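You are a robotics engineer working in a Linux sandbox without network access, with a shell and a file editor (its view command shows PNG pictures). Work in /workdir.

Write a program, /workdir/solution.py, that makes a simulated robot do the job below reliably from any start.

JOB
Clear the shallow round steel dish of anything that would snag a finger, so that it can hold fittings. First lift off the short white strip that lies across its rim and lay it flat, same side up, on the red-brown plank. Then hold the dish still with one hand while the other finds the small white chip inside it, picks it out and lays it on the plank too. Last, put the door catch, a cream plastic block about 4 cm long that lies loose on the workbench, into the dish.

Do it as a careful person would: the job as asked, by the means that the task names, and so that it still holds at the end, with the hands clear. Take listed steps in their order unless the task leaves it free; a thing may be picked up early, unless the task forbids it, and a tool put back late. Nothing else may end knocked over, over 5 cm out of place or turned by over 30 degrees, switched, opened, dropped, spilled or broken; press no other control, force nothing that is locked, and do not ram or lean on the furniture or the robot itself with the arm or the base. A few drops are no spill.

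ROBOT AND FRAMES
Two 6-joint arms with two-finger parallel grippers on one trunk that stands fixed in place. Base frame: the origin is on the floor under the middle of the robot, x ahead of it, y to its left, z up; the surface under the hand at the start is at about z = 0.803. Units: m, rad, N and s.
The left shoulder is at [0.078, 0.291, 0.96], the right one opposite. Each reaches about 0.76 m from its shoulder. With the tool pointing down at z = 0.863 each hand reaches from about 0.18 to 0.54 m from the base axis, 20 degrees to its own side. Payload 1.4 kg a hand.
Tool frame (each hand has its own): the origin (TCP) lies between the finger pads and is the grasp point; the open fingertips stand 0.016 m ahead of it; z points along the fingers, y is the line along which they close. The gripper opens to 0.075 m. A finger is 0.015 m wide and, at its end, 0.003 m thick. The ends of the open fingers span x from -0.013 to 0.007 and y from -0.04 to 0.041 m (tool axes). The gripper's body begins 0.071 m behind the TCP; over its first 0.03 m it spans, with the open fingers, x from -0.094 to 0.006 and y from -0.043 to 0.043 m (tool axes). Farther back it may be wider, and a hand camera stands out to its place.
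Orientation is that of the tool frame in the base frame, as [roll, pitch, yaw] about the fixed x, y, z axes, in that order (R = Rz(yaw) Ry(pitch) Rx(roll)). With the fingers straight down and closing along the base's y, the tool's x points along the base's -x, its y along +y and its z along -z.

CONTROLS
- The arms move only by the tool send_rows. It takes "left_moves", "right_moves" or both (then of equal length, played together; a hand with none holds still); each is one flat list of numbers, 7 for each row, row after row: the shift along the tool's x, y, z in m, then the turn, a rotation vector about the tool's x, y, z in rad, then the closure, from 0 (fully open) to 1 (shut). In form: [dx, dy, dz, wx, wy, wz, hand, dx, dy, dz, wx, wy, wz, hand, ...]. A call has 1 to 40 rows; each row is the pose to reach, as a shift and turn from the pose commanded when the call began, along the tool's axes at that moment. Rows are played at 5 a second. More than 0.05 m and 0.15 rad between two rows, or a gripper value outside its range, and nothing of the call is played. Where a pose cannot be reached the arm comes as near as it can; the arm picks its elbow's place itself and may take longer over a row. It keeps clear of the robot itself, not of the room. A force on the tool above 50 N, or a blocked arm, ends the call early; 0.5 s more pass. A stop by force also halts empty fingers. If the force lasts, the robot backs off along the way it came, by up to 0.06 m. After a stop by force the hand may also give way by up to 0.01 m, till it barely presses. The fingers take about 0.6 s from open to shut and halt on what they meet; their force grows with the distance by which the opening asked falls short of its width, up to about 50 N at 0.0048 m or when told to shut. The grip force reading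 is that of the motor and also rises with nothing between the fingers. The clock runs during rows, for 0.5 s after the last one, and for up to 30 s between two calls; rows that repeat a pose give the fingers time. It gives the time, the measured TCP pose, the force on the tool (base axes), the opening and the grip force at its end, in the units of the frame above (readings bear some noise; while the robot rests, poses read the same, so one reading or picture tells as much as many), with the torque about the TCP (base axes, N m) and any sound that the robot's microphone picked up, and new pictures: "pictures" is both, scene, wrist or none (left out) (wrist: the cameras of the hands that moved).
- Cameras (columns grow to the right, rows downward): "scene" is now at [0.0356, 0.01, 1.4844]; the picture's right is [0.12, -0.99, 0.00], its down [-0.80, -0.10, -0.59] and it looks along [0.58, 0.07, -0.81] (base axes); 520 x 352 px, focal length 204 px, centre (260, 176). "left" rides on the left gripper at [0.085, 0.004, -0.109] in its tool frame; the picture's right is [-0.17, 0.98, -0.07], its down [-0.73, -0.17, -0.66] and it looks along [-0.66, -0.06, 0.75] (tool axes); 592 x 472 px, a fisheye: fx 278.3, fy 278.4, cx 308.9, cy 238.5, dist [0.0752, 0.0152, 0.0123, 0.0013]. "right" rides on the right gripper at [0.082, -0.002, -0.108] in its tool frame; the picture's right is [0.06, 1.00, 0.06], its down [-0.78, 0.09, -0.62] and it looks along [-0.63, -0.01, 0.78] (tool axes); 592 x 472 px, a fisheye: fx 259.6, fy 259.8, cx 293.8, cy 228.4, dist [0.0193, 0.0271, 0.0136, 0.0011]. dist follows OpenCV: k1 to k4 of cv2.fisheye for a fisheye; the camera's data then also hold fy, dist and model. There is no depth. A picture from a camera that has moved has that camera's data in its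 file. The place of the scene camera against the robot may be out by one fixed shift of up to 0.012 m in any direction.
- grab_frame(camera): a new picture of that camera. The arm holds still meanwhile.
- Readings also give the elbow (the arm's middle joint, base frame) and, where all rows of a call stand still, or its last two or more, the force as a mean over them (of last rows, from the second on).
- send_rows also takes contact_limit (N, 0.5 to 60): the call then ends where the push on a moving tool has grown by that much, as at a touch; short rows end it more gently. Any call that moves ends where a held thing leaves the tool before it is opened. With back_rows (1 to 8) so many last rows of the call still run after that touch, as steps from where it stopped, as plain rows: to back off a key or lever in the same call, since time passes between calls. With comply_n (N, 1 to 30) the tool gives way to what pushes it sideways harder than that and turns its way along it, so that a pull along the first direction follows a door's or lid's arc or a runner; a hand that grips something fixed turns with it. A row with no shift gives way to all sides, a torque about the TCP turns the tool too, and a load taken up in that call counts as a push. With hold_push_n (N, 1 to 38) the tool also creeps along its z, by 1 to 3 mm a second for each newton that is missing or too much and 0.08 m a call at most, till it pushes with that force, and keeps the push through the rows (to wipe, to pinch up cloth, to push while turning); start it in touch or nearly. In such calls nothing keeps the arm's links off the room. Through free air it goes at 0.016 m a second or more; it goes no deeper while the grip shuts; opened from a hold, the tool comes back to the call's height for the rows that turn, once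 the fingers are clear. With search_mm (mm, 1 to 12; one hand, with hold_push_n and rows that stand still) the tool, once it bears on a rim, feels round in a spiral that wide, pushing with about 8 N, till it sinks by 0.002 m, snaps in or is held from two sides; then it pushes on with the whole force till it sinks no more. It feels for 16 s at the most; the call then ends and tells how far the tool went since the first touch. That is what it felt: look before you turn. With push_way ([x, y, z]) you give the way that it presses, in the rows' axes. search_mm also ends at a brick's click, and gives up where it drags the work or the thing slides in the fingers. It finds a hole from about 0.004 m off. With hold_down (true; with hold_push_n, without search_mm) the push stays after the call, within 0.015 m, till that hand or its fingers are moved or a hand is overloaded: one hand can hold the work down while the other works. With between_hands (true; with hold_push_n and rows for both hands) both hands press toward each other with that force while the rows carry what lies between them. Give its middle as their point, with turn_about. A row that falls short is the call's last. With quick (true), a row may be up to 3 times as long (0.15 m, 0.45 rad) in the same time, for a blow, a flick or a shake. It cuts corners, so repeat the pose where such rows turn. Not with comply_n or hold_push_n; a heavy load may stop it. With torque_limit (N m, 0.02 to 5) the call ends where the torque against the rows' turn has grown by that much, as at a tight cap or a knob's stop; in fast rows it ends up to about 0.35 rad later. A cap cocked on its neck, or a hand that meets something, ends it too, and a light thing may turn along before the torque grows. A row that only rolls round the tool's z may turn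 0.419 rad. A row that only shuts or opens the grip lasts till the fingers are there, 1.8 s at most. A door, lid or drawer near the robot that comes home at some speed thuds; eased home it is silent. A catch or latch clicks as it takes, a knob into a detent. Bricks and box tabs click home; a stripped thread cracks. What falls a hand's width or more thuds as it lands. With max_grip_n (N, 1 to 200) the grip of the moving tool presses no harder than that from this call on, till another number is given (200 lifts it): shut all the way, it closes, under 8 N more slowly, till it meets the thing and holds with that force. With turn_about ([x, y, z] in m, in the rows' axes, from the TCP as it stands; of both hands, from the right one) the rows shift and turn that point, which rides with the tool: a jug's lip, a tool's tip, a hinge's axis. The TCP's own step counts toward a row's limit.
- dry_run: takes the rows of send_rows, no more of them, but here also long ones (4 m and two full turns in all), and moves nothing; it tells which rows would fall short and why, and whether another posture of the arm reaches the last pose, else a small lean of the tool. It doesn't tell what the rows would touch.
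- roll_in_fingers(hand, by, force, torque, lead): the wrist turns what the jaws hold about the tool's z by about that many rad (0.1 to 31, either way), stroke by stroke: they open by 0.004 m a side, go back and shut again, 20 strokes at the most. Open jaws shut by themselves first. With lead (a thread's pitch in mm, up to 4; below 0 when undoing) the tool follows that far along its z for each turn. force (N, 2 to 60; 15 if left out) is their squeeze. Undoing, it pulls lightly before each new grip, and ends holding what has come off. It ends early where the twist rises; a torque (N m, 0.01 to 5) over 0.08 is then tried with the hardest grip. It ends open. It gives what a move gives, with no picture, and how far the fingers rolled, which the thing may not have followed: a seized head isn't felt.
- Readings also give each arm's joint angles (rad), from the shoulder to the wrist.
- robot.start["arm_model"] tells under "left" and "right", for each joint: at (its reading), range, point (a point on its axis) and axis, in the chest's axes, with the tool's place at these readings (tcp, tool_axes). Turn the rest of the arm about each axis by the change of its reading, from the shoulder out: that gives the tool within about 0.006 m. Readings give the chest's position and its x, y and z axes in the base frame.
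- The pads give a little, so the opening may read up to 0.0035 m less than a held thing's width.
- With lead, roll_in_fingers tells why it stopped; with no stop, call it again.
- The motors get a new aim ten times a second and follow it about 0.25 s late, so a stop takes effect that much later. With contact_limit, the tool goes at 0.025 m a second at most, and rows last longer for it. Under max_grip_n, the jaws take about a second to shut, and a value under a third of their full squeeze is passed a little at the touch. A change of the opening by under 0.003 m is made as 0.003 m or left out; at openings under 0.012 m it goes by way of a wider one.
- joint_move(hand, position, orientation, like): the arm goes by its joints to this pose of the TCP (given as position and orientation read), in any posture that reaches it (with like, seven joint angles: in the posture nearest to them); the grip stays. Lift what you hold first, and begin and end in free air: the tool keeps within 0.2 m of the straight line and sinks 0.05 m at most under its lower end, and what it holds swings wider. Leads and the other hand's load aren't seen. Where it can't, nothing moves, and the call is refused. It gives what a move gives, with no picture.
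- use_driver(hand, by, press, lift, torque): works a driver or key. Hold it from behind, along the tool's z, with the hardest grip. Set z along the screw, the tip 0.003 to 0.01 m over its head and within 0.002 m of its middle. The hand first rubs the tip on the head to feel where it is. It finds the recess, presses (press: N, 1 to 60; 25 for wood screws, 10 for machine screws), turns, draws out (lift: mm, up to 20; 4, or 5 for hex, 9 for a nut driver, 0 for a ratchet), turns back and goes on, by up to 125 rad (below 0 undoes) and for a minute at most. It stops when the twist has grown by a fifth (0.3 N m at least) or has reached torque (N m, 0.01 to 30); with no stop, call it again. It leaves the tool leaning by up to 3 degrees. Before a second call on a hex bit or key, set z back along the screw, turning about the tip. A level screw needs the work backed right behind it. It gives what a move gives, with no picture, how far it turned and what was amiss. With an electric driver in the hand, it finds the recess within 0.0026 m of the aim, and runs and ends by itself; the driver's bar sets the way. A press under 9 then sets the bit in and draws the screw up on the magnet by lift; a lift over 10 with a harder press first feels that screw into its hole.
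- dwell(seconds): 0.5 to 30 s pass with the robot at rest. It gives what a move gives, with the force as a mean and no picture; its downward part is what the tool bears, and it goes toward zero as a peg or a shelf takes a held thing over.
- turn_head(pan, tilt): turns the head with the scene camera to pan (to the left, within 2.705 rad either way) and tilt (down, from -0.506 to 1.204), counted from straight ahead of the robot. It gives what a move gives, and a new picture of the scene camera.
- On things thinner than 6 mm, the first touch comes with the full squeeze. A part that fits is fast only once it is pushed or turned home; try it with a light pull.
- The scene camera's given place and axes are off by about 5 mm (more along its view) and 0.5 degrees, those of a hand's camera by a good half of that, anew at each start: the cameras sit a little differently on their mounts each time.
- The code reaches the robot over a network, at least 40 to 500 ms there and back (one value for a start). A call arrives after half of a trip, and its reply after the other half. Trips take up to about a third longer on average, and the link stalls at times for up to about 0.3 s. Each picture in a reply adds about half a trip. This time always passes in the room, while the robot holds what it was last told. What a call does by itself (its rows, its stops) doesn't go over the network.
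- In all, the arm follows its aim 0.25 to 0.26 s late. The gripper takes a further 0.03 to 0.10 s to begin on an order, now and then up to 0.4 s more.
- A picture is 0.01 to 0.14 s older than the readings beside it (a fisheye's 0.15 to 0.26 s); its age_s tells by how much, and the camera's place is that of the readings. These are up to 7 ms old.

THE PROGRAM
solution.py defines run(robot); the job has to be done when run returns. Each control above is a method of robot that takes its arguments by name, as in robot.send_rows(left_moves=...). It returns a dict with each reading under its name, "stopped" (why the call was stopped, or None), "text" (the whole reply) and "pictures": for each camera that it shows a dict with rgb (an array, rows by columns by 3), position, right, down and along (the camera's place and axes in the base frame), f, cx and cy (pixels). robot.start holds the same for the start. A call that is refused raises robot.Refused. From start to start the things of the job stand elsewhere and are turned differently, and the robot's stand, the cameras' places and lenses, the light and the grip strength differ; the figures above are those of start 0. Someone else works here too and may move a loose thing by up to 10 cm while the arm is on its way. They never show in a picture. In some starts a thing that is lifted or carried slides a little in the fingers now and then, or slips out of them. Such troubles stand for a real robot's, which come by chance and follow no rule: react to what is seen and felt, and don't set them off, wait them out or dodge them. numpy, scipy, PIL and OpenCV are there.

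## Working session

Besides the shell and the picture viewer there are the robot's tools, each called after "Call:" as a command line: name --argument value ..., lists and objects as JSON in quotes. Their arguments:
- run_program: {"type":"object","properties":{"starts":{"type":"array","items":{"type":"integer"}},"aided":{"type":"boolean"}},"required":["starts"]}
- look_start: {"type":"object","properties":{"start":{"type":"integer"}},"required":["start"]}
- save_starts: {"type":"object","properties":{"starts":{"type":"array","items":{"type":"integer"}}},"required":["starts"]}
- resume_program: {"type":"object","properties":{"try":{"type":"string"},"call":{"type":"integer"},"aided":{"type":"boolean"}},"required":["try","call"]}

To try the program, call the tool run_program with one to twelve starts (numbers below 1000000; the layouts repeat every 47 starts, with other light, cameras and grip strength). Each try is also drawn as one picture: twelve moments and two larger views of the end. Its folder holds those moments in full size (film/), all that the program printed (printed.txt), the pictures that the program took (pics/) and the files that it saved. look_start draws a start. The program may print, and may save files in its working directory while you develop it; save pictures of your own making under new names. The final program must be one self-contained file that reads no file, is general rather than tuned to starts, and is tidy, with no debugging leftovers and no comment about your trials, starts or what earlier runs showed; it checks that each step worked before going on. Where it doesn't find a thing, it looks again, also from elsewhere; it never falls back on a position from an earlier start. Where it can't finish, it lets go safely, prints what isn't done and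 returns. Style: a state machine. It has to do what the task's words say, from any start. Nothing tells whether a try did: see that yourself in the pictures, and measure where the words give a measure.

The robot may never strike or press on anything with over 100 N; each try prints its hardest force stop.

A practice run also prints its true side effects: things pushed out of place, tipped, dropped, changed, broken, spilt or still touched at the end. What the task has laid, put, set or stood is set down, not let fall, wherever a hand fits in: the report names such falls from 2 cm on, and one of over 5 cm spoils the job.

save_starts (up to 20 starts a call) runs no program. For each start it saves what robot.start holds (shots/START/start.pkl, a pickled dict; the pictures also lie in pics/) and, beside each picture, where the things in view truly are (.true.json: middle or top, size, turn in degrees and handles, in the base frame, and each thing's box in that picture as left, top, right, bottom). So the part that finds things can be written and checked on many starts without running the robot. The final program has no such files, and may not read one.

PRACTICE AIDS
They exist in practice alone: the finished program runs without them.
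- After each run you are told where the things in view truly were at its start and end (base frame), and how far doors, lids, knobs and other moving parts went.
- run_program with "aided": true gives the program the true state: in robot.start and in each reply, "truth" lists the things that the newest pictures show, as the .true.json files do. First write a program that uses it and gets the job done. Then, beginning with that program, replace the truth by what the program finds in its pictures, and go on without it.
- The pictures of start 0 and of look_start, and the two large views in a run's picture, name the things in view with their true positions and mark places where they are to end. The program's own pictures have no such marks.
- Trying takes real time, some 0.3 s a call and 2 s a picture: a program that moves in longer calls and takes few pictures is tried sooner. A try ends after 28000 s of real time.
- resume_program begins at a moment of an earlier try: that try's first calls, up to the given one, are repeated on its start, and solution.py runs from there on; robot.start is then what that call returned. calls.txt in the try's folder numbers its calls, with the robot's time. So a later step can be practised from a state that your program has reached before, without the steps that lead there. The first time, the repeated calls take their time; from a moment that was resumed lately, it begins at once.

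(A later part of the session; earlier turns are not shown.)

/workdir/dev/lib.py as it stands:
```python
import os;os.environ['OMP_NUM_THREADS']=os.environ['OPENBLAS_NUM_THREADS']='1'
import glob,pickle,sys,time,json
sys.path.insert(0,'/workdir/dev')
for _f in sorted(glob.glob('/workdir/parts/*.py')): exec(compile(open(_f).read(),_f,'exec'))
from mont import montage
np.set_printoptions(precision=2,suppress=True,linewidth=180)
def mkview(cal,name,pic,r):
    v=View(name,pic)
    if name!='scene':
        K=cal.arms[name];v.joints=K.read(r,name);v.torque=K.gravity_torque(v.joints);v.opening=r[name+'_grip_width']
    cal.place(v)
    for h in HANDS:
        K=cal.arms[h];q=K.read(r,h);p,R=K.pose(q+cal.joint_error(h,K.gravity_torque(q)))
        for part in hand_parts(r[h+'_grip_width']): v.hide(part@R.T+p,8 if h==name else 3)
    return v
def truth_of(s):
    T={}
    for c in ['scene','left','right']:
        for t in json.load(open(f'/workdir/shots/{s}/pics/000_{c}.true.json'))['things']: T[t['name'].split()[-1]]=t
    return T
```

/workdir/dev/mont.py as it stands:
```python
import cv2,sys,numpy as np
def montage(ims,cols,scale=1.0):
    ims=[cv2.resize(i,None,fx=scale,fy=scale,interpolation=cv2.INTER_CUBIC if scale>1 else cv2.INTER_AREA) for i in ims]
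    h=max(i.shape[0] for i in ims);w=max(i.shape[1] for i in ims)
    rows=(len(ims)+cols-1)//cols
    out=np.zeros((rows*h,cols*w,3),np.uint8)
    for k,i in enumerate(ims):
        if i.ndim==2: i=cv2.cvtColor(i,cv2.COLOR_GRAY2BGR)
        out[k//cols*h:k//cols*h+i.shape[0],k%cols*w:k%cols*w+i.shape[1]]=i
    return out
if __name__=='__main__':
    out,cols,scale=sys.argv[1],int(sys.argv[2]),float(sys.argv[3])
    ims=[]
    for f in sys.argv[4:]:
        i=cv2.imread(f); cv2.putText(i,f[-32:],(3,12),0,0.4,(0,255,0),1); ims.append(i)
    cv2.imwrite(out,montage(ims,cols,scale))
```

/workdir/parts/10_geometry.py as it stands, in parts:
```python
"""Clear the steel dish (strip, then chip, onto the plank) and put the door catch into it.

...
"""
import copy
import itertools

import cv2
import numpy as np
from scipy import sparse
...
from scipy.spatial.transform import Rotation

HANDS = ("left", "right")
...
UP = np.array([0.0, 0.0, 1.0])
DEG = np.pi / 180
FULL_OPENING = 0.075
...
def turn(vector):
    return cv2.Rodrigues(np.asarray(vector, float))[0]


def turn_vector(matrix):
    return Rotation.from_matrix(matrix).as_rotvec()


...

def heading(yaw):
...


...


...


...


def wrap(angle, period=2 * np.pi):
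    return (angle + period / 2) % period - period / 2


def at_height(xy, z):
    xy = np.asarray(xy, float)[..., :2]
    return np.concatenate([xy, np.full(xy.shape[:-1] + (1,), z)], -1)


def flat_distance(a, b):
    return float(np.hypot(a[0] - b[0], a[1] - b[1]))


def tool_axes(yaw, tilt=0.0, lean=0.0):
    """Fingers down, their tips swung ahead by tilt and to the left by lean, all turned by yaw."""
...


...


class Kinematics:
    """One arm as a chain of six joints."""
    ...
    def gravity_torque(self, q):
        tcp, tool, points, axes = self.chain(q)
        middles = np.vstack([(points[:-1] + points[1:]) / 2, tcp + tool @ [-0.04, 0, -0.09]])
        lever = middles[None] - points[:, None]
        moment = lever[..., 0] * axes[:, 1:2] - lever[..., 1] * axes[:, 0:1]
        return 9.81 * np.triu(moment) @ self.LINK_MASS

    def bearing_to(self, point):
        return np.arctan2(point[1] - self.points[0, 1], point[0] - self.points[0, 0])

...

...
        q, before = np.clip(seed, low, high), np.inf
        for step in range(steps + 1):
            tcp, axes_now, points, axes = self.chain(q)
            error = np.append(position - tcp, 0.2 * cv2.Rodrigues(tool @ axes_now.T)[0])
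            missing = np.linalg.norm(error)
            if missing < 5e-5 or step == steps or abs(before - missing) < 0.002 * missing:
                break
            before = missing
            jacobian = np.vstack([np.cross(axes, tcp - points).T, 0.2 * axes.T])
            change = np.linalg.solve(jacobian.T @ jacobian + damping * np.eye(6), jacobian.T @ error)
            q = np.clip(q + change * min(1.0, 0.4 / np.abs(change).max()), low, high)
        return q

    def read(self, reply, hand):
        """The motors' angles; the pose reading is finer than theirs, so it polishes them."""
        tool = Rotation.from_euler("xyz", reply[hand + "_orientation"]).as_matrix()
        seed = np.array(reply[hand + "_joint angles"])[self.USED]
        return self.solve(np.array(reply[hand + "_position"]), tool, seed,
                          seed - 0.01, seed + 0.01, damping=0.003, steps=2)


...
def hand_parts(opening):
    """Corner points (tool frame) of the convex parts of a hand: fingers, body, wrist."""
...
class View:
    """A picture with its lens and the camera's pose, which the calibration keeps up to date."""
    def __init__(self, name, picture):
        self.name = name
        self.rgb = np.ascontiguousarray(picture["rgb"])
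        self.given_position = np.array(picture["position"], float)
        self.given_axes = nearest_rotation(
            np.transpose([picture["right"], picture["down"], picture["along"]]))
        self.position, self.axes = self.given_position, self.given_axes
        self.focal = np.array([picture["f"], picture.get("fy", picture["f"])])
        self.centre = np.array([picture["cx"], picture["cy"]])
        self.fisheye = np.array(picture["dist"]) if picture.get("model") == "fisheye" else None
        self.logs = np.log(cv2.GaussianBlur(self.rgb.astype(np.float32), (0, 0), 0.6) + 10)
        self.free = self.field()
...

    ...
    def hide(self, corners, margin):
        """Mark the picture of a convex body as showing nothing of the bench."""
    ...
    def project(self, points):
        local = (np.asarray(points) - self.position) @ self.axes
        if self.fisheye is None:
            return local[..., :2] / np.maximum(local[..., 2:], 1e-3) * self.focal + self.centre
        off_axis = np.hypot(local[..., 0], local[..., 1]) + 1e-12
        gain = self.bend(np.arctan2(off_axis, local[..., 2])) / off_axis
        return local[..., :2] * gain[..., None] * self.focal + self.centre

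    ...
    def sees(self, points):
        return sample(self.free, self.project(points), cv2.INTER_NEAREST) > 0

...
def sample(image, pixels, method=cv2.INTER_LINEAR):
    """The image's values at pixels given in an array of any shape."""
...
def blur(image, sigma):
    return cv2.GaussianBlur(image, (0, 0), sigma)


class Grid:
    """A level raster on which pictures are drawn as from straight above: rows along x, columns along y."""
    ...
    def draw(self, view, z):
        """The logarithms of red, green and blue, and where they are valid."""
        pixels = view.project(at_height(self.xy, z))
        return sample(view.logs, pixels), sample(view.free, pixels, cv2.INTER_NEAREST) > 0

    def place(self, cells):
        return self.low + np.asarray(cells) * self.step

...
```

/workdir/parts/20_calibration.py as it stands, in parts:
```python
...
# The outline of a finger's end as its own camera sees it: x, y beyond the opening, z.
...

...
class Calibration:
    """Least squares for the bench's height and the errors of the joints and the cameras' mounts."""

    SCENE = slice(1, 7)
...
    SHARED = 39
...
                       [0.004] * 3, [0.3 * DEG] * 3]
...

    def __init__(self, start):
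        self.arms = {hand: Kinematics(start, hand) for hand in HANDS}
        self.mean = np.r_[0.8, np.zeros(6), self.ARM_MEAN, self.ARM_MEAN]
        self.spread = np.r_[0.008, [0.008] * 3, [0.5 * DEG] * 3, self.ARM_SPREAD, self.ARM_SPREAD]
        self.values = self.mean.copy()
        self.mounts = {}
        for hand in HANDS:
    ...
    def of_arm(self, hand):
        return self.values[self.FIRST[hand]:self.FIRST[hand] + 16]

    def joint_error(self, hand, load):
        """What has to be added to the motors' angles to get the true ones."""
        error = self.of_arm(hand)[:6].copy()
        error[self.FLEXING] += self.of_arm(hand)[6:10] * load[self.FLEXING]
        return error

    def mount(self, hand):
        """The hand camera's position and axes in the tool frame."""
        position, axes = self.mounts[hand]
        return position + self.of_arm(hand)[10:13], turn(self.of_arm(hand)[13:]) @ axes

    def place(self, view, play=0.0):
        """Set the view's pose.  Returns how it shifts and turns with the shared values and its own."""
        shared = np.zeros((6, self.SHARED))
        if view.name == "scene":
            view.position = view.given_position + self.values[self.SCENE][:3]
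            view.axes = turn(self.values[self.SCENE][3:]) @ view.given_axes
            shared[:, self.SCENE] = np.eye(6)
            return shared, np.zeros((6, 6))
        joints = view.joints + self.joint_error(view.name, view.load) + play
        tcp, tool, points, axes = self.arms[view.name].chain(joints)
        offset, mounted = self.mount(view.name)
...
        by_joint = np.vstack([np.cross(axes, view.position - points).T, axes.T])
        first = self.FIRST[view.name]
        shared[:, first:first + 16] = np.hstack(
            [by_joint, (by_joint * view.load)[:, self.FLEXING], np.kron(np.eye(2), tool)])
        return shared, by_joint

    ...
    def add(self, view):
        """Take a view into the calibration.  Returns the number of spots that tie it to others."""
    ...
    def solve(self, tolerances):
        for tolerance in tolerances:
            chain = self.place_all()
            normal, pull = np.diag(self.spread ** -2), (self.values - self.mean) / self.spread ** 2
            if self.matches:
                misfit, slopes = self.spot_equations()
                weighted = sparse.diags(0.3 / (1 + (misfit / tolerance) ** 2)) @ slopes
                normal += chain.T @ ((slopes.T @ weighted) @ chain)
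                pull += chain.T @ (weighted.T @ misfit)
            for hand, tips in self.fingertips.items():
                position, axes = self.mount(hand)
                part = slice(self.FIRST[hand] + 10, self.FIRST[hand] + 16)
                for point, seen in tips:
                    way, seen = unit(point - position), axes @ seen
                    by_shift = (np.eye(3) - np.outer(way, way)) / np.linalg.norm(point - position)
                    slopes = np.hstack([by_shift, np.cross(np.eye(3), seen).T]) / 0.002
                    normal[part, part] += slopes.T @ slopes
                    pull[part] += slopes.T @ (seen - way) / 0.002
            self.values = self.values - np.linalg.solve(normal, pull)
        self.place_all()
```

View /workdir/view/a.png

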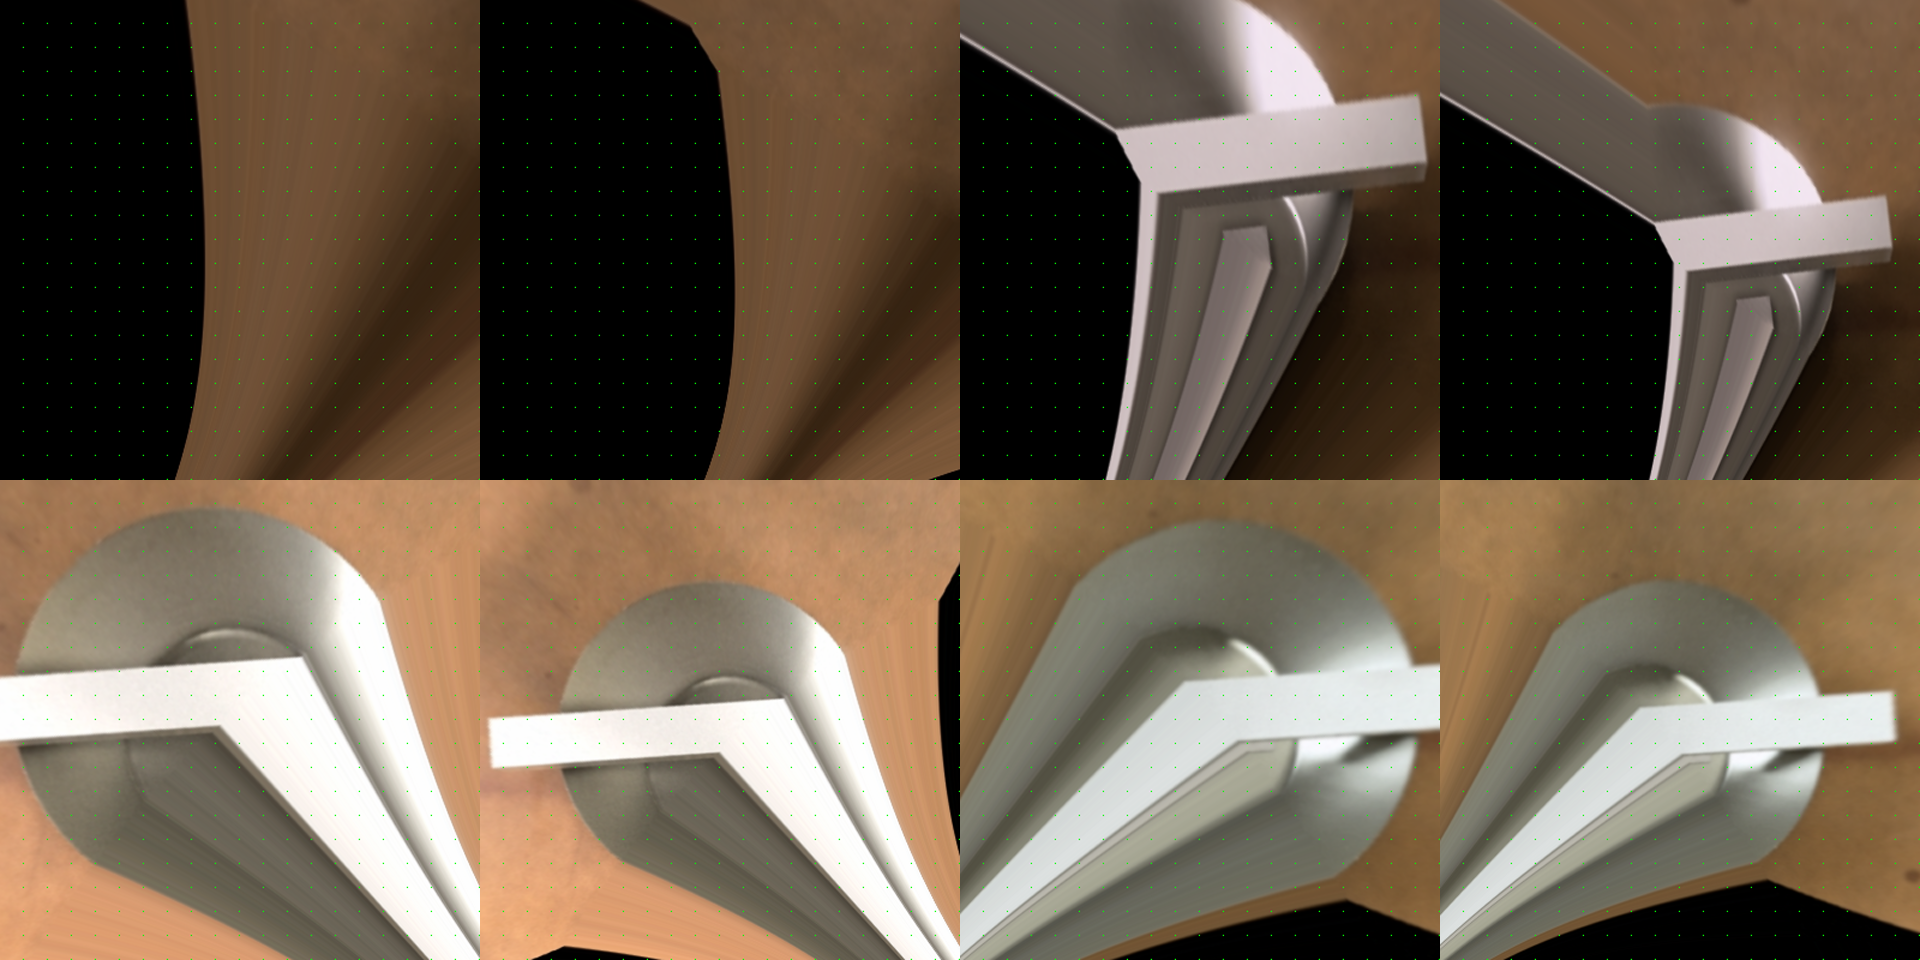

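```bash
cd /workdir && python3 - <<'E'
import re
p='parts/20_calibration.py';s=open(p).read()
s=s.replace('''FINGER_OUTLINE = np.array([(-0.027, 0, -0.010), (-0.021, 0, 0.0), (-0.015, 0, 0.010),
                           (-0.005, 0, 0.017), (0.004, 0.0005, 0.017), (0.006, 0.0033, 0.015),
                           (0.006, 0.0042, 0.010), (0.006, 0.0058, 0.0), (0.006, 0.0078, -0.010)])''','''FINGER_OUTLINE = np.array([(-27, 0.8, -10), (-21, 0.8, 0), (-15, 0.8, 10), (-5, 0.8, 17), (4, 1.3, 17),
                           (6, 4.1, 15), (6, 5.0, 10), (6, 6.6, 0), (6, 8.6, -10)]) / 1000''')
s=s.replace('''    FIRST = {"left": 7, "right": 22}
    SHARED = 37
    # For each arm: six joint offsets, three joints' flex (rad per N m), the camera's shift and turn.
    FLEXING = [1, 3, 4]
    ARM_MEAN = np.r_[np.array([0, -0.2, 0.2, 1.4, 0, 0, 0.04, 0.55, 0.55]) * DEG, np.zeros(6)]
    ARM_SPREAD = np.r_[np.array([0.9, 0.6, 0.8, 1.8, 1.8, 2.2, 0.03, 0.25, 0.5]) * DEG,
                       [0.004] * 3, [0.3 * DEG] * 3]
    PLAY = np.array([0.08, 0.05, 0.05, 0.15, 0.3, 0.2]) * DEG''','''    FIRST = {"left": 7, "right": 23}
    SHARED = 39
    # For each arm: six joint offsets, four joints' give under their load, the camera's shift and turn.
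    FLEXING = [0, 1, 3, 4]
    ARM_MEAN = np.r_[np.array([0, -0.2, 0, 1.4, 0, 0, -0.07, 0.045, 0.6, 0.6]) * DEG, np.zeros(6)]
    ARM_SPREAD = np.r_[np.array([0.9, 0.4, 0.4, 1.8, 1.8, 2.2, 0.04, 0.03, 0.25, 0.5]) * DEG,
                       [0.004] * 3, [0.3 * DEG] * 3]
    PLAY = np.array([0.06, 0.05, 0.05, 0.12, 0.3, 0.2]) * DEG''')
s=s.replace('self.FIRST[hand] + 15]','self.FIRST[hand] + 16]').replace('[6:9]','[6:10]').replace('[9:12], turn(self.of_arm(hand)[12:])','[10:13], turn(self.of_arm(hand)[13:])').replace('first + 15','first + 16').replace('self.FIRST[hand] + 9, self.FIRST[hand] + 15','self.FIRST[hand] + 10, self.FIRST[hand] + 16').replace('torque','load')
s=s.replace('''        view.position, view.axes, view.tool_pose = tcp + tool @ offset, tool @ mounted, (tcp, tool)
''','''        view.position, view.axes = tcp + tool @ offset, tool @ mounted
        view.tool_pose, view.play = (tcp, tool), play
''')
open(p,'w').write(s)
p='parts/10_geometry.py';s=open(p).read()
s=s.replace("self.joints = self.torque = self.opening = self.tool_pose = None","self.joints = self.load = self.play = self.opening = self.tool_pose = None")
s=s.replace('from scipy import sparse\n','from scipy import sparse\nfrom scipy.spatial import cKDTree\n').replace('import itertools\n','import copy\nimport itertools\n')
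s=s.replace('''def heading(yaw):
    return np.array([np.cos(yaw), np.sin(yaw), 0.0])
''','''def heading(yaw):
    return np.stack([np.cos(yaw), np.sin(yaw), np.zeros_like(yaw)], -1)


def angle_about(axis, start, end):
    level = np.sum(start * end, -1) - (start @ axis) * (end @ axis)
    return np.arctan2(np.cross(start, end) @ axis, level)


def combinations(*ranges):
    """Every combination of the given values, as one array for each."""
    return [values.ravel() for values in np.meshgrid(*ranges, indexing="ij")]


def degrees(first, last, step):
    return np.arange(first, last + step / 2, step) * DEG
''')
s=s.replace('''    return turn([0, 0, yaw]) @ turn([lean, 0, 0]) @ turn([0, -tilt, 0]) @ np.diag([-1.0, 1, -1])
''','''    angles = np.stack(np.broadcast_arrays(yaw, lean, -np.asarray(tilt)), -1)
    return Rotation.from_euler("ZXY", angles).as_matrix() * [-1, 1, -1]


def tool_angles(axes):
    yaw, lean, back = Rotation.from_matrix(axes * [-1, 1, -1]).as_euler("ZXY")
    return np.array([yaw, -back, lean])
''')
s=s.replace('''    def solve(self, position, tool, seed=None, low=None, high=None, damping=1e-5, steps=30):
        """Joint angles that come nearest to a pose, and what is missing (m)."""
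        if seed is None:
            seed = [self.bearing_to(position) * self.axes[0, 2], 0.7, 1.2, 1.0, 1.57, 0.0]
        low, high = self.low if low is None else low, self.high if high is None else high
''','''    def inverse(self, positions, tools):
        """Joint angles for many poses at once; the elbow comes out straight where one is too far."""
        base, shoulder, elbow, hinge, on_swivel, on_roll = self.points
        vertical, across, _, _, swivel, roll = self.axes
        wrist = on_roll + roll * ((on_swivel - on_roll) @ roll)
        turned = Rotation.from_matrix(tools @ self.tool.T)
        wrists = positions + turned.apply(wrist - self.tcp) - base
        swing = angle_about(vertical, wrist - base, wrists)
        back = Rotation.from_rotvec(-np.outer(swing, vertical))
        turned = back * turned
        rolls = turned.apply(roll)
        pitch = angle_about(across, roll, rolls)
        swivel_now = angle_about(swivel, across, roll)
        swivelled = np.sign(swivel_now) * np.arccos(np.clip(rolls @ across, -1, 1)) - swivel_now
        rolled = angle_about(roll, turned.inv().apply(across), across)
        span = (back.apply(wrists) + base - shoulder
                + Rotation.from_rotvec(np.outer(pitch, across)).apply(hinge - wrist))
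        upper, fore = elbow - shoulder, hinge - elbow
        cosine = (np.sum(span ** 2, -1) - upper @ upper - fore @ fore) / 2
        cosine /= np.linalg.norm(upper) * np.linalg.norm(fore)
        bent = np.arccos(np.clip(cosine, -1, 1)) - angle_about(across, upper, fore)
        raised = angle_about(across, upper + Rotation.from_rotvec(np.outer(bent, across)).apply(fore), span)
        return wrap(self.zero + np.stack([swing, raised, bent, pitch - raised - bent, swivelled, rolled], -1))

    def solve(self, position, tool, seed, low, high, damping=1e-5, steps=30):
        """The joint angles between low and high that come nearest to a pose."""
''')
s=s.replace("        return q, missing\n","        return q\n").replace("damping=0.003, steps=2)[0]","damping=0.003, steps=2)")
s=s.replace("TIP = np.array([0.0, 0.0, 0.016])\n","")
open(p,'w').write(s)
E
cat > parts/30_things.py <<'E'
# ------------------------------------------------------------------ things

class Thing:
    """Something that lies level, found by the step in one colour cue along its outline.

    foot is its underside's height above the bench; cue weighs the logarithms of red, green and
    blue; contrast is the step that counts in full; slack is how far off a searched outline may be.
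    """

    def __init__(self, name, size, cue, contrast, slack):
        self.name, self.usual, self.size = name, np.array(size), np.array(size)
        self.cue, self.contrast, self.slack = np.array(cue, np.float32), contrast, slack
        self.xy, self.yaw, self.foot, self.inside = None, 0.0, 0.0, None

    def at(self, xy, yaw=None, foot=None, inside=None):
        moved = copy.copy(self)
        moved.xy, moved.inside = np.array(xy[:2], float), inside
        moved.yaw = self.yaw if yaw is None else yaw
        moved.foot = self.foot if foot is None else foot
        return moved

    @property
    def top(self):
        return self.foot + self.size[2]

    def local(self, points):
        """Level coordinates along and across the thing."""
        return (points[..., :2] - self.xy) @ turn([0, 0, self.yaw])[:2, :2]


class Block(Thing):
    PER_SIDE = 10

    def yaws(self):
        period = np.pi / 2 if self.usual[0] == self.usual[1] else np.pi
        return np.linspace(0, period, int(period * self.size[0] / 2 / self.slack) + 1, endpoint=False)

    def outline(self, camera=None):
        """Points (z above the bench), outward normals, and the normals' share in length and width."""
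        along = np.tile(np.linspace(-0.75, 0.75, self.PER_SIDE), 4)[:, None]
        normals = np.repeat([(1.0, 0), (0, 1), (-1, 0), (0, -1)], self.PER_SIDE, 0)
        axes = turn([0, 0, self.yaw])[:2, :2]
        points = (normals + along * normals[:, ::-1]) * self.size[:2] / 2 @ axes.T + self.xy
        points, outward = at_height(points, self.top), at_height(normals @ axes.T, 0.0)
        if camera is not None and self.size[2] > 0.01:
            points[np.sum((camera - points) * outward, -1) > 0, 2] = self.foot
        return points, outward, np.abs(normals)

    def outline_height(self):
        return self.top if self.size[2] < 0.01 else self.top - self.size[2] / 2

    def resize(self, change):
        self.size = self.size + np.append(change, 0)

    def distance(self, points):
        """Distance from points (z above the bench) to the block."""
        beyond = np.concatenate([np.abs(self.local(points)) - self.size[:2] / 2,
                                 points[..., 2:] - self.top], -1)
        return np.linalg.norm(np.maximum(beyond, 0), axis=-1) + np.minimum(beyond.max(-1), 0)

    def margin(self, points):
        """How far inside the block's outline points lie."""
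        return np.min(self.size[:2] / 2 - np.abs(self.local(points)), -1)

    def body(self):
        """Points on the long edges (z above the bench)."""
        local = np.stack(combinations(np.linspace(-0.5, 0.5, 7), (-0.5, 0.5), (0, 1)), -1) * self.size
        return local @ turn([0, 0, self.yaw]).T + at_height(self.xy, self.foot)


class Dish(Thing):
    FLOOR = 0.004
    FLOOR_SHARE = 0.66

    @property
    def radius(self):
        return self.size[0] / 2

    def yaws(self):
        return [0.0]

    def outline(self, camera=None):
        outward = heading(np.linspace(0, 2 * np.pi, 48, endpoint=False))
        return at_height(self.xy, self.top) + outward * self.radius, outward, np.tile([1.0, 0], (48, 1))

    def outline_height(self):
        return self.top

    def resize(self, change):
        self.size = self.size * (1 + change[0] / self.size[0])

    def distance(self, points):
        """Distance from points (z above the bench) to the dish's wall."""
        foot = np.array([self.FLOOR_SHARE * self.radius, self.foot + 0.002])
        wall = np.array([self.radius - 0.0015, self.top - 0.0015]) - foot
        offset = np.stack([np.linalg.norm(points[..., :2] - self.xy, axis=-1), points[..., 2]], -1) - foot
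        along = np.clip(offset @ wall / (wall @ wall), 0, 1)
        return np.linalg.norm(offset - along[..., None] * wall, axis=-1) - 0.0015

    def margin(self, points):
        return self.radius - np.linalg.norm(points[..., :2] - self.xy, axis=-1)


PLANK = Block("plank", (0.372, 0.093, 0.0177), (1, -1, 0), 0.08, 0.006)
STRIP = Block("strip", (0.176, 0.020, 0.006), (0, 0, 1), 0.15, 0.004)
CHIP = Block("chip", (0.018, 0.018, 0.003), (0.1, 0.4, 0.5), 0.10, 0.0012)
CATCH = Block("door catch", (0.040, 0.020, 0.022), (-0.6, 0, 1), 0.25, 0.005)
DISH = Dish("dish", (0.130, 0.130, 0.036), (-1, 0, 1), 0.20, 0.005)


def search(thing, views, bench_z, low, high, count=3):
    """The likeliest places of a thing between two corners, best first."""
    step = thing.slack / 1.5
    border = int((thing.size[0] * 0.71 + thing.slack) / step) + 2
    grid = Grid(np.subtract(low, border * step), np.add(high, border * step), step)
    rows, cols = np.array(grid.xy.shape[:2]) - 2 * border
    layers = []
    for view in views:
        logs, valid = grid.draw(view, bench_z + thing.outline_height())
        layers.append((blur(logs @ thing.cue, 0.7) / thing.contrast, valid))
    best, best_yaw = np.full((rows, cols), -np.inf), np.zeros((rows, cols))
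    for yaw in thing.yaws():
        points, outward, _ = thing.at((0, 0), yaw).outline()
        score = np.zeros((rows, cols), np.float32)
        for point, normal in zip(points[:, :2], outward[:, :2] * thing.slack):
            inner, outer = [np.s_[r:r + rows, c:c + cols] for r, c in
                            np.round(np.array([point - normal, point + normal]) / step).astype(int) + border]
            for cue, valid in layers:
                score += np.clip(cue[inner] - cue[outer], -0.5, 1.5) * (valid[inner] & valid[outer])
        best_yaw[score > best] = yaw
        best = np.maximum(best, score)
    found = []
    for _ in range(count):
        cell = np.array(np.unravel_index(best.argmax(), best.shape))
        found.append(thing.at(grid.place(cell + border), best_yaw[tuple(cell)], inside=thing.inside))
        cv2.circle(best, cell[::-1].tolist(), int(0.7 * thing.size[1] / step), -1e9, -1)
    return found


def edge_steps(thing, view, bench_z, reach):
    """For each outline point: where along its normal the cue steps down, how much, and if it is seen."""
    camera = view.position - bench_z * UP
    points, outward, _ = thing.outline(camera)
    rays = points - camera
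    length = np.linalg.norm(rays, axis=1)
    grain = length / view.focal[0] / np.sqrt(1.001 - (np.sum(rays * outward, 1) / length) ** 2)
    half = np.clip(1.2 * grain, 0.4 * thing.slack, 0.3 * thing.size[1])[:, None]
    offsets = np.linspace(-reach, reach, 21)
    inner, outer = [points[:, None] + bench_z * UP + (offsets + sign * half)[..., None] * outward[:, None]
                    for sign in (-1, 1)]
    steps = (sample(view.logs, view.project(inner)) - sample(view.logs, view.project(outer))) @ thing.cue
    seen = view.sees(inner[:, 10]) & view.sees(outer[:, 10]) & (grain < 0.35 * thing.size[1])
    seen &= rays[:, 2] < -0.15 * length
    if thing.inside is not None:
        over_rim = points + rays * ((thing.inside.top - points[:, 2]) / rays[:, 2])[:, None]
        seen &= thing.inside.margin(over_rim) > 0.004
    pick = np.argmax(steps * np.exp(-0.5 * (offsets / reach) ** 2), 1)
    strength = np.clip(steps[np.arange(len(pick)), pick] / thing.contrast, 0, 1)
    return offsets[pick], strength, seen, grain


def fit(thing, views, bench_z):
    """Move and size a thing so that its outline lies on the edges in the views."""
    thing = copy.copy(thing)
    for reach in np.array([2.5, 2, 1.5, 1, 0.7]) * thing.slack:
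        slopes, gaps, weights = [], [], []
        for view in views:
            offset, strength, seen, grain = edge_steps(thing, view, bench_z, reach)
            points, outward, share = thing.outline()
            spin = np.cross(points - at_height(thing.xy, 0), outward)[:, 2]
            slopes.append(np.column_stack([outward[:, :2], spin, share / 2]))
            gaps.append(offset)
            weights.append(seen * strength ** 2 / (grain ** 2 + 0.0007 ** 2))
        slopes, gaps, weights = np.vstack(slopes), np.concatenate(gaps), np.concatenate(weights)
        stiffness = np.r_[0.004, 0.004, 0.008 / thing.size[0], 0.025 * thing.usual[:2]] ** -2
        usual = np.r_[0, 0, 0, thing.usual[:2] - thing.size[:2]]
        change = np.zeros(5)
        for tolerance in (2 * reach, 0.5 * reach, 0.25 * reach):
            weighted = slopes.T * weights / (1 + ((gaps - slopes @ change) / tolerance) ** 2) ** 2
            change = np.linalg.solve(weighted @ slopes + np.diag(stiffness), weighted @ gaps + stiffness * usual)
        thing.xy, thing.yaw = thing.xy + change[:2], thing.yaw + change[2]
        thing.resize(change[3:])
    return thing


def agreement(thing, views, bench_z):
    """How well the views bear out the outline (0 to 1), its worst quarter counting most; the share seen."""
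    total, count = 0.0, 0
    for view in views:
        _, strength, seen, _ = edge_steps(thing, view, bench_z, 0.6 * thing.slack)
        total, count = total + strength ** 2 * seen, count + seen
    quarters = [part.sum() / number.sum() for part, number in zip(total.reshape(4, -1), count.reshape(4, -1))
                if number.sum() >= 3]
    if not quarters:
        return 0.0, 0.0
    odd_size = max(np.abs(thing.size / thing.usual - 1).max() - 0.12, 0)
    return (np.mean(quarters) + min(quarters)) / 2 - 2 * odd_size, float(np.mean(count > 0))


def candidates(thing, views, bench_z, low, high, count=3):
    """Fitted places of a thing with their merit (0 to 1), best first."""
    rated = []
    for guess in search(thing, views, bench_z, low, high, count):
        fitted = fit(guess, views, bench_z)
        quality, seen = agreement(fitted, views, bench_z)
        rated.append((quality * min(1.0, seen / 0.7), fitted))
    return sorted(rated, key=lambda entry: -entry[0])


E
cat > parts/40_motion.py <<'E'
# ------------------------------------------------------------------ motion

class Stopped(Exception):
    """A move ended before its last row."""


class Arm:
    """Moves one arm to true poses, allowing for its calibration and the friction of its joints."""

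    FRICTION = np.array([2.7, 10.5, 6.5, 4.4, 6.0, 5.0]) / 1000
    END_MARGIN = np.array([0.03, 0.03, 0.1, 0.02, 0.03, 0.03])

    def __init__(self, rig, hand):
        self.rig, self.hand = rig, hand
        self.model = rig.calibration.arms[hand]
        self.low, self.high = self.model.low + self.END_MARGIN, self.model.high - self.END_MARGIN
        self.joints = self.command = self.model.read(rig.reply, hand)
        self.swing, self.play, self.trim, self.lead = 0.0, np.zeros(6), np.zeros(6), np.zeros(6)
        self.closure = 0.0

    def update(self, reply):
        joints = self.model.read(reply, self.hand)
        self.swing = np.clip(self.swing + (joints[0] - self.joints[0]) / 0.0013, -1, 1)
        if np.abs(joints - self.joints)[4:].max() > 0.1:
            self.play = np.zeros(6)
        self.joints = joints

    def forget_command(self):
        self.command, self.trim, self.lead = self.joints, np.zeros(6), np.zeros(6)

    @property
    def opening(self):
        return self.rig.reply[self.hand + "_grip_width"]

    def load(self, joints):
        """What bends the joints: gravity, and for the first one the way that it last swung."""
        return np.append(self.swing, self.model.gravity_torque(joints)[1:])

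    def error(self, joints):
        return self.rig.calibration.joint_error(self.hand, self.load(joints)) + self.play

    def chain(self):
        return self.model.chain(self.joints + self.error(self.joints))

    def pose(self):
        return self.chain()[:2]

    def reaches(self, positions, tools):
        joints = self.model.inverse(positions, tools) - self.error(self.joints)
        return np.all((joints > self.low + self.END_MARGIN) & (joints < self.high - self.END_MARGIN), -1)

    def motor_angles(self, position, tool, near):
        error = self.error(near)
        seed = self.model.inverse(position[None], tool[None])[0]
        return self.model.solve(position, tool, seed, self.low + error, self.high + error) - error

    def way_to(self, position, tool, step):
        """Poses from here to there, round the arm's base and through the range of its wrist."""
        base = at_height(self.model.points[0], 0)

        def coordinates(point, axes):
            bearing = self.model.bearing_to(point)
            yaw, tilt, lean = tool_angles(axes)
            return np.array([bearing, flat_distance(point, base), point[2], wrap(yaw - bearing), tilt, lean])

        start, end = coordinates(*self.pose()), coordinates(position, tool)
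        change = end - start
        travel = np.linalg.norm([change[0] * max(start[1], end[1]), change[1], change[2]])
        turning = np.linalg.norm([change[0] + change[3], change[4], change[5]])
        count = int(max(travel / step, turning / min(0.1, 6 * step)) * 1.25) + 2
        share = np.linspace(0, 1, count + 1)[1:]
        share -= 0.25 * np.sin(2 * np.pi * share) / (2 * np.pi)
        bearing, radius, z, yaw, tilt, lean = (start + np.outer(share, change)).T
        return base + heading(bearing) * radius[:, None] + np.outer(z, UP), tool_axes(bearing + yaw, tilt, lean)

    def move(self, position, tool, step=0.03, opening=None):
        """Go to a pose; each joint's command leads it by its friction."""
        joints, commands = self.joints, []
        for pose in zip(*self.way_to(position, tool, step)):
            aim = self.motor_angles(*pose, joints)
            self.lead = np.clip(self.lead + 4 * (aim - joints), -self.FRICTION, self.FRICTION)
            commands.append(aim + self.lead + self.trim)
            joints = aim
        if opening is not None:
            self.closure = self.closure_for(opening)
        self.send(commands + commands[-1:])

    def settle(self, position, tool, tolerance=0.001):
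        """Correct in free air until the tool is at the pose."""
        for _ in range(5):
            here, axes = self.pose()
            off = np.linalg.norm((here - position) * [1, 1, 0.6])
            if off < tolerance and np.linalg.norm(turn_vector(tool @ axes.T)) < 0.8 * DEG:
                break
            true = self.joints + self.error(self.joints)
            gap = self.model.solve(position, tool, true, true - 0.1, true + 0.1, 1e-4, 2) - true
            lead = np.clip(self.lead + 3 * gap, -self.FRICTION, self.FRICTION)
            pushing = np.abs(lead) >= self.FRICTION
            command = self.command + gap + lead - self.lead
            self.lead, self.trim = lead, np.clip(self.trim + 0.5 * gap * pushing, -0.015, 0.015)
            self.send([command] * 2)
        return np.linalg.norm(self.pose()[0] - position)

    @staticmethod
    def closure_for(opening):
        return 0.0 if opening >= FULL_OPENING else 1 - opening / 0.076

    def grip(self, opening, force=None):
        """Open or shut the fingers in place.  Returns the opening that they came to."""
        self.closure = self.closure_for(opening)
        self.send([self.command] * (7 if force else 3), **({"max_grip_n": force} if force else {}))
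        return self.opening

    def send(self, commands, **options):
        fine, last = [], self.command
        for command in np.clip(commands, self.model.low + 0.005, self.model.high - 0.005):
            (here, axes), (there, tool) = self.model.pose(last), self.model.pose(command)
            parts = max(np.linalg.norm(there - here) / 0.04, np.linalg.norm(turn_vector(tool @ axes.T)) / 0.12)
            fine.extend(np.linspace(last, command, int(parts) + 2)[1:])
            last = command
        for first in range(0, len(fine), 40):
            here, axes = self.model.pose(self.command)
            rows = [np.r_[(there - here) @ axes, turn_vector(axes.T @ tool), self.closure]
                    for there, tool in map(self.model.pose, fine[first:first + 40])]
            self.command = fine[first + len(rows) - 1]
            reply = self.rig.call("send_rows", **{self.hand + "_moves": np.ravel(rows).tolist()}, **options)
            if reply["stopped"] or "short by" in reply["text"]:
                self.forget_command()
                raise Stopped(reply["stopped"] or f"the {self.hand} arm fell short of a pose")


class Rig:
    """The robot with its calibration, its arms and its cameras."""

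    def __init__(self, robot):
        self.robot, self.reply = robot, robot.start
        self.calibration = Calibration(robot.start)
        self.arms = {hand: Arm(self, hand) for hand in HANDS}

    @property
    def bench_z(self):
        return self.calibration.bench_z

    def other(self, arm):
        return self.arms["left" if arm.hand == "right" else "right"]

    def call(self, control, **arguments):
        self.reply = getattr(self.robot, control)(**arguments)
        for arm in self.arms.values():
            arm.update(self.reply)
        return self.reply

    def picture(self, name, calibrate=True):
        view = View(name, self.robot.grab_frame(camera=name)["pictures"][name])
        if name in self.arms:
            arm = self.arms[name]
            view.joints, view.load, view.opening = arm.joints, arm.load(arm.joints), arm.opening
        self.calibration.place(view)
        for arm in self.arms.values():
            tcp, tool, joints, _ = arm.chain()
            if arm.hand == name:
                tcp, tool = view.tool_pose
            else:
                cube = np.stack(combinations(*[(-0.04, 0.04)] * 3), -1)
                for start, end in zip(joints[:3], joints[1:4]):
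                    view.hide(np.vstack([start + cube, end + cube]), 2)
            rough = arm.hand == name and name not in self.calibration.fingertips
            for part in hand_parts(arm.opening):
                view.hide(part @ tool.T + tcp, 14 if rough else 4)
        if calibrate:
            ties = self.calibration.add(view)
            if name in self.arms and ties > 60:
                self.arms[name].play = view.play
        return view


E
cat > dev/t10.py <<'E'
from lib import *
import __main__
for n in ('Calibration','View','Kinematics'): setattr(__main__,n,globals()[n])
rng=np.random.default_rng(0)
for s in (0,7):
  d=pickle.load(open(f'shots/{s}/start.pkl','rb'))
  for h in HANDS:
    K=Kinematics(d,h);Q=rng.uniform([-1,0,.2,-.5,.8,-2],[1,1.2,2.3,1.5,2.3,2],(300,6))
    P=[K.pose(q) for q in Q];t=time.time();Q2=K.inverse(np.array([p[0] for p in P]),np.array([p[1] for p in P]))
    print(np.median(np.abs(Q2-Q),0)*1e3,np.abs(Q2-Q).max(0)*1e3,time.time()-t, angle_about(K.axes[1],K.points[2]-K.points[1],K.points[3]-K.points[2])-K.zero[2])
print(tool_angles(tool_axes(.3,.2,.1)),tool_axes(0,.3,0)[:,2],tool_axes(0,0,.3)[:,2])
for run in ['runs/004_start0']+[f'runs/005_start{s}' for s in (1,4,10,23)]:
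    cal=pickle.load(open(run+'/cal.pkl','rb'));T=truth_of(int(run.split('start')[1]))
    for th,foot in ((DISH,0),(PLANK,0),(STRIP,.036),(CATCH,0)):
        t=time.time();c=candidates(th.at((0,0),foot=foot),cal.views[:1],cal.bench_z,(.25,-.5),(.75,.45));tr=T[th.name.split()[-1]]
        print(th.name,np.array([m for m,_ in c]),(c[0][1].xy-tr['centre'][:2])*1e3,round(wrap(c[0][1].yaw/DEG-tr['yaw'],90),1),c[0][1].size*1e3,tr['size'],'%.1fs'%(time.time()-t))
cal=pickle.load(open('runs/004_start0/cal.pkl','rb'))
G=Grid((0,-.7),(.4,.7),.002);ims=[]
for z in (.87,.895):
  for v in (cal.views[0],cal.views[-1]):
    im=np.uint8(np.clip(np.exp(G.draw(v,z)[0])-10,0,255))[...,::-1].copy();im[::25,::5]=(0,255,0);ims.append(im)
cv2.imwrite('view/a.png',montage(ims,2))
E
python3 dev/t10.py
```

```text
[0.   0.02 0.02 0.02 0.   0.03] [ 0.04 33.15 67.85 34.7   0.04  0.1 ] 0.0016283988952636719 -0.24065519355647913
[0.02 0.06 0.08 0.05 0.01 0.01] [ 0.17 38.22 78.25 40.02  0.14  0.16] 0.0013060569763183594 -0.24002254577062132
[0.05 0.07 0.09 0.08 0.03 0.03] [ 0.14 12.54 25.84 13.37  0.13  0.18] 0.0013802051544189453 -0.23969593622017382
[0.06 0.06 0.07 0.07 0.03 0.03] [ 2.78 35.81 73.26 37.45  0.19  2.9 ] 0.0012447834014892578 -0.24054233463378893
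[0.3 0.2 0.1] [ 0.3   0.   -0.96] [-0.    0.3  -0.96]
dish [0.85 0.18 0.15] [-12.05   2.  ] -6.0 [133.97 133.97  37.1 ] [0.138, 0.134, 0.037] 0.0s
plank [0.38 0.28 0.26] [ 1.7  10.19] 0.9 [370.78  92.61  17.7 ] [0.394, 0.089, 0.017] 0.2s
strip [0.94 0.42 0.4 ] [-8.81  3.84] 1.2 [180.51  20.01   6.  ] [0.181, 0.021, 0.006] 0.2s
door catch [0.96 0.59 0.27] [-3.58  6.36] 6.2 [39.87 20.   22.  ] [0.021, 0.042, 0.021] 0.0s
dish [0.83 0.19 0.14] [-8.41  2.81] -4.0 [130.42 130.42  36.12] [0.131, 0.128, 0.035] 0.0s
plank [1.   0.3  0.27] [-9.    3.67] -0.5 [379.5   93.31  17.7 ] [0.387, 0.091, 0.017] 0.1s
strip [0.94 0.78 0.52] [-6.04  3.64] 1.7 [174.78  20.     6.  ] [0.172, 0.02, 0.006] 0.2s
door catch [0.96 0.65 0.36] [-3.51  5.84] 3.3 [39.98 19.97 22.  ] [0.019, 0.038, 0.021] 0.0s
dish [0.77 0.15 0.14] [-10.59   1.93] -6.0 [135.81 135.81  37.61] [0.14, 0.136, 0.037] 0.0s
plank [0.99 0.32 0.27] [-6.52  4.89] 0.2 [371.13  91.86  17.7 ] [0.367, 0.088, 0.017] 0.1s
strip [0.94 0.82 0.75] [-7.82  4.77] 3.2 [181.79  20.02   6.  ] [0.184, 0.021, 0.006] 0.2s
door catch [0.85 0.66 0.27] [-9.79  6.71] 2.5 [39.95 19.97 22.  ] [0.019, 0.038, 0.023] 0.0s
dish [0.82 0.2  0.13] [-1.58  5.21] -2.0 [132.61 132.61  36.72] [0.133, 0.13, 0.036] 0.0s
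plank [0.95 0.29 0.28] [3.26 1.72] 1.6 [375.47  94.14  17.7 ] [0.373, 0.096, 0.017] 0.1s
strip [0.94 0.57 0.53] [1.92 5.71] 1.9 [177.61  20.     6.  ] [0.175, 0.02, 0.006] 0.2s
door catch [0.77 0.57 0.56] [ 1.72 10.58] -6.3 [39.96 19.99 22.  ] [0.019, 0.038, 0.021] 0.0s
dish [0.84 0.18 0.14] [-8.05 -0.89] -1.0 [134.36 134.36  37.21] [0.136, 0.132, 0.036] 0.0s
plank [0.93 0.32 0.3 ] [-6.61 -1.65] 0.1 [364.73  94.2   17.7 ] [0.361, 0.097, 0.018] 0.1s
strip [0.94 0.55 0.4 ] [-4.07 -0.5 ] 0.2 [180.48  20.01   6.  ] [0.179, 0.02, 0.006] 0.2s
door catch [0.85 0.74 0.47] [-2.3   2.42] -12.4 [40.18 20.   22.  ] [0.022, 0.043, 0.022] 0.0s
```

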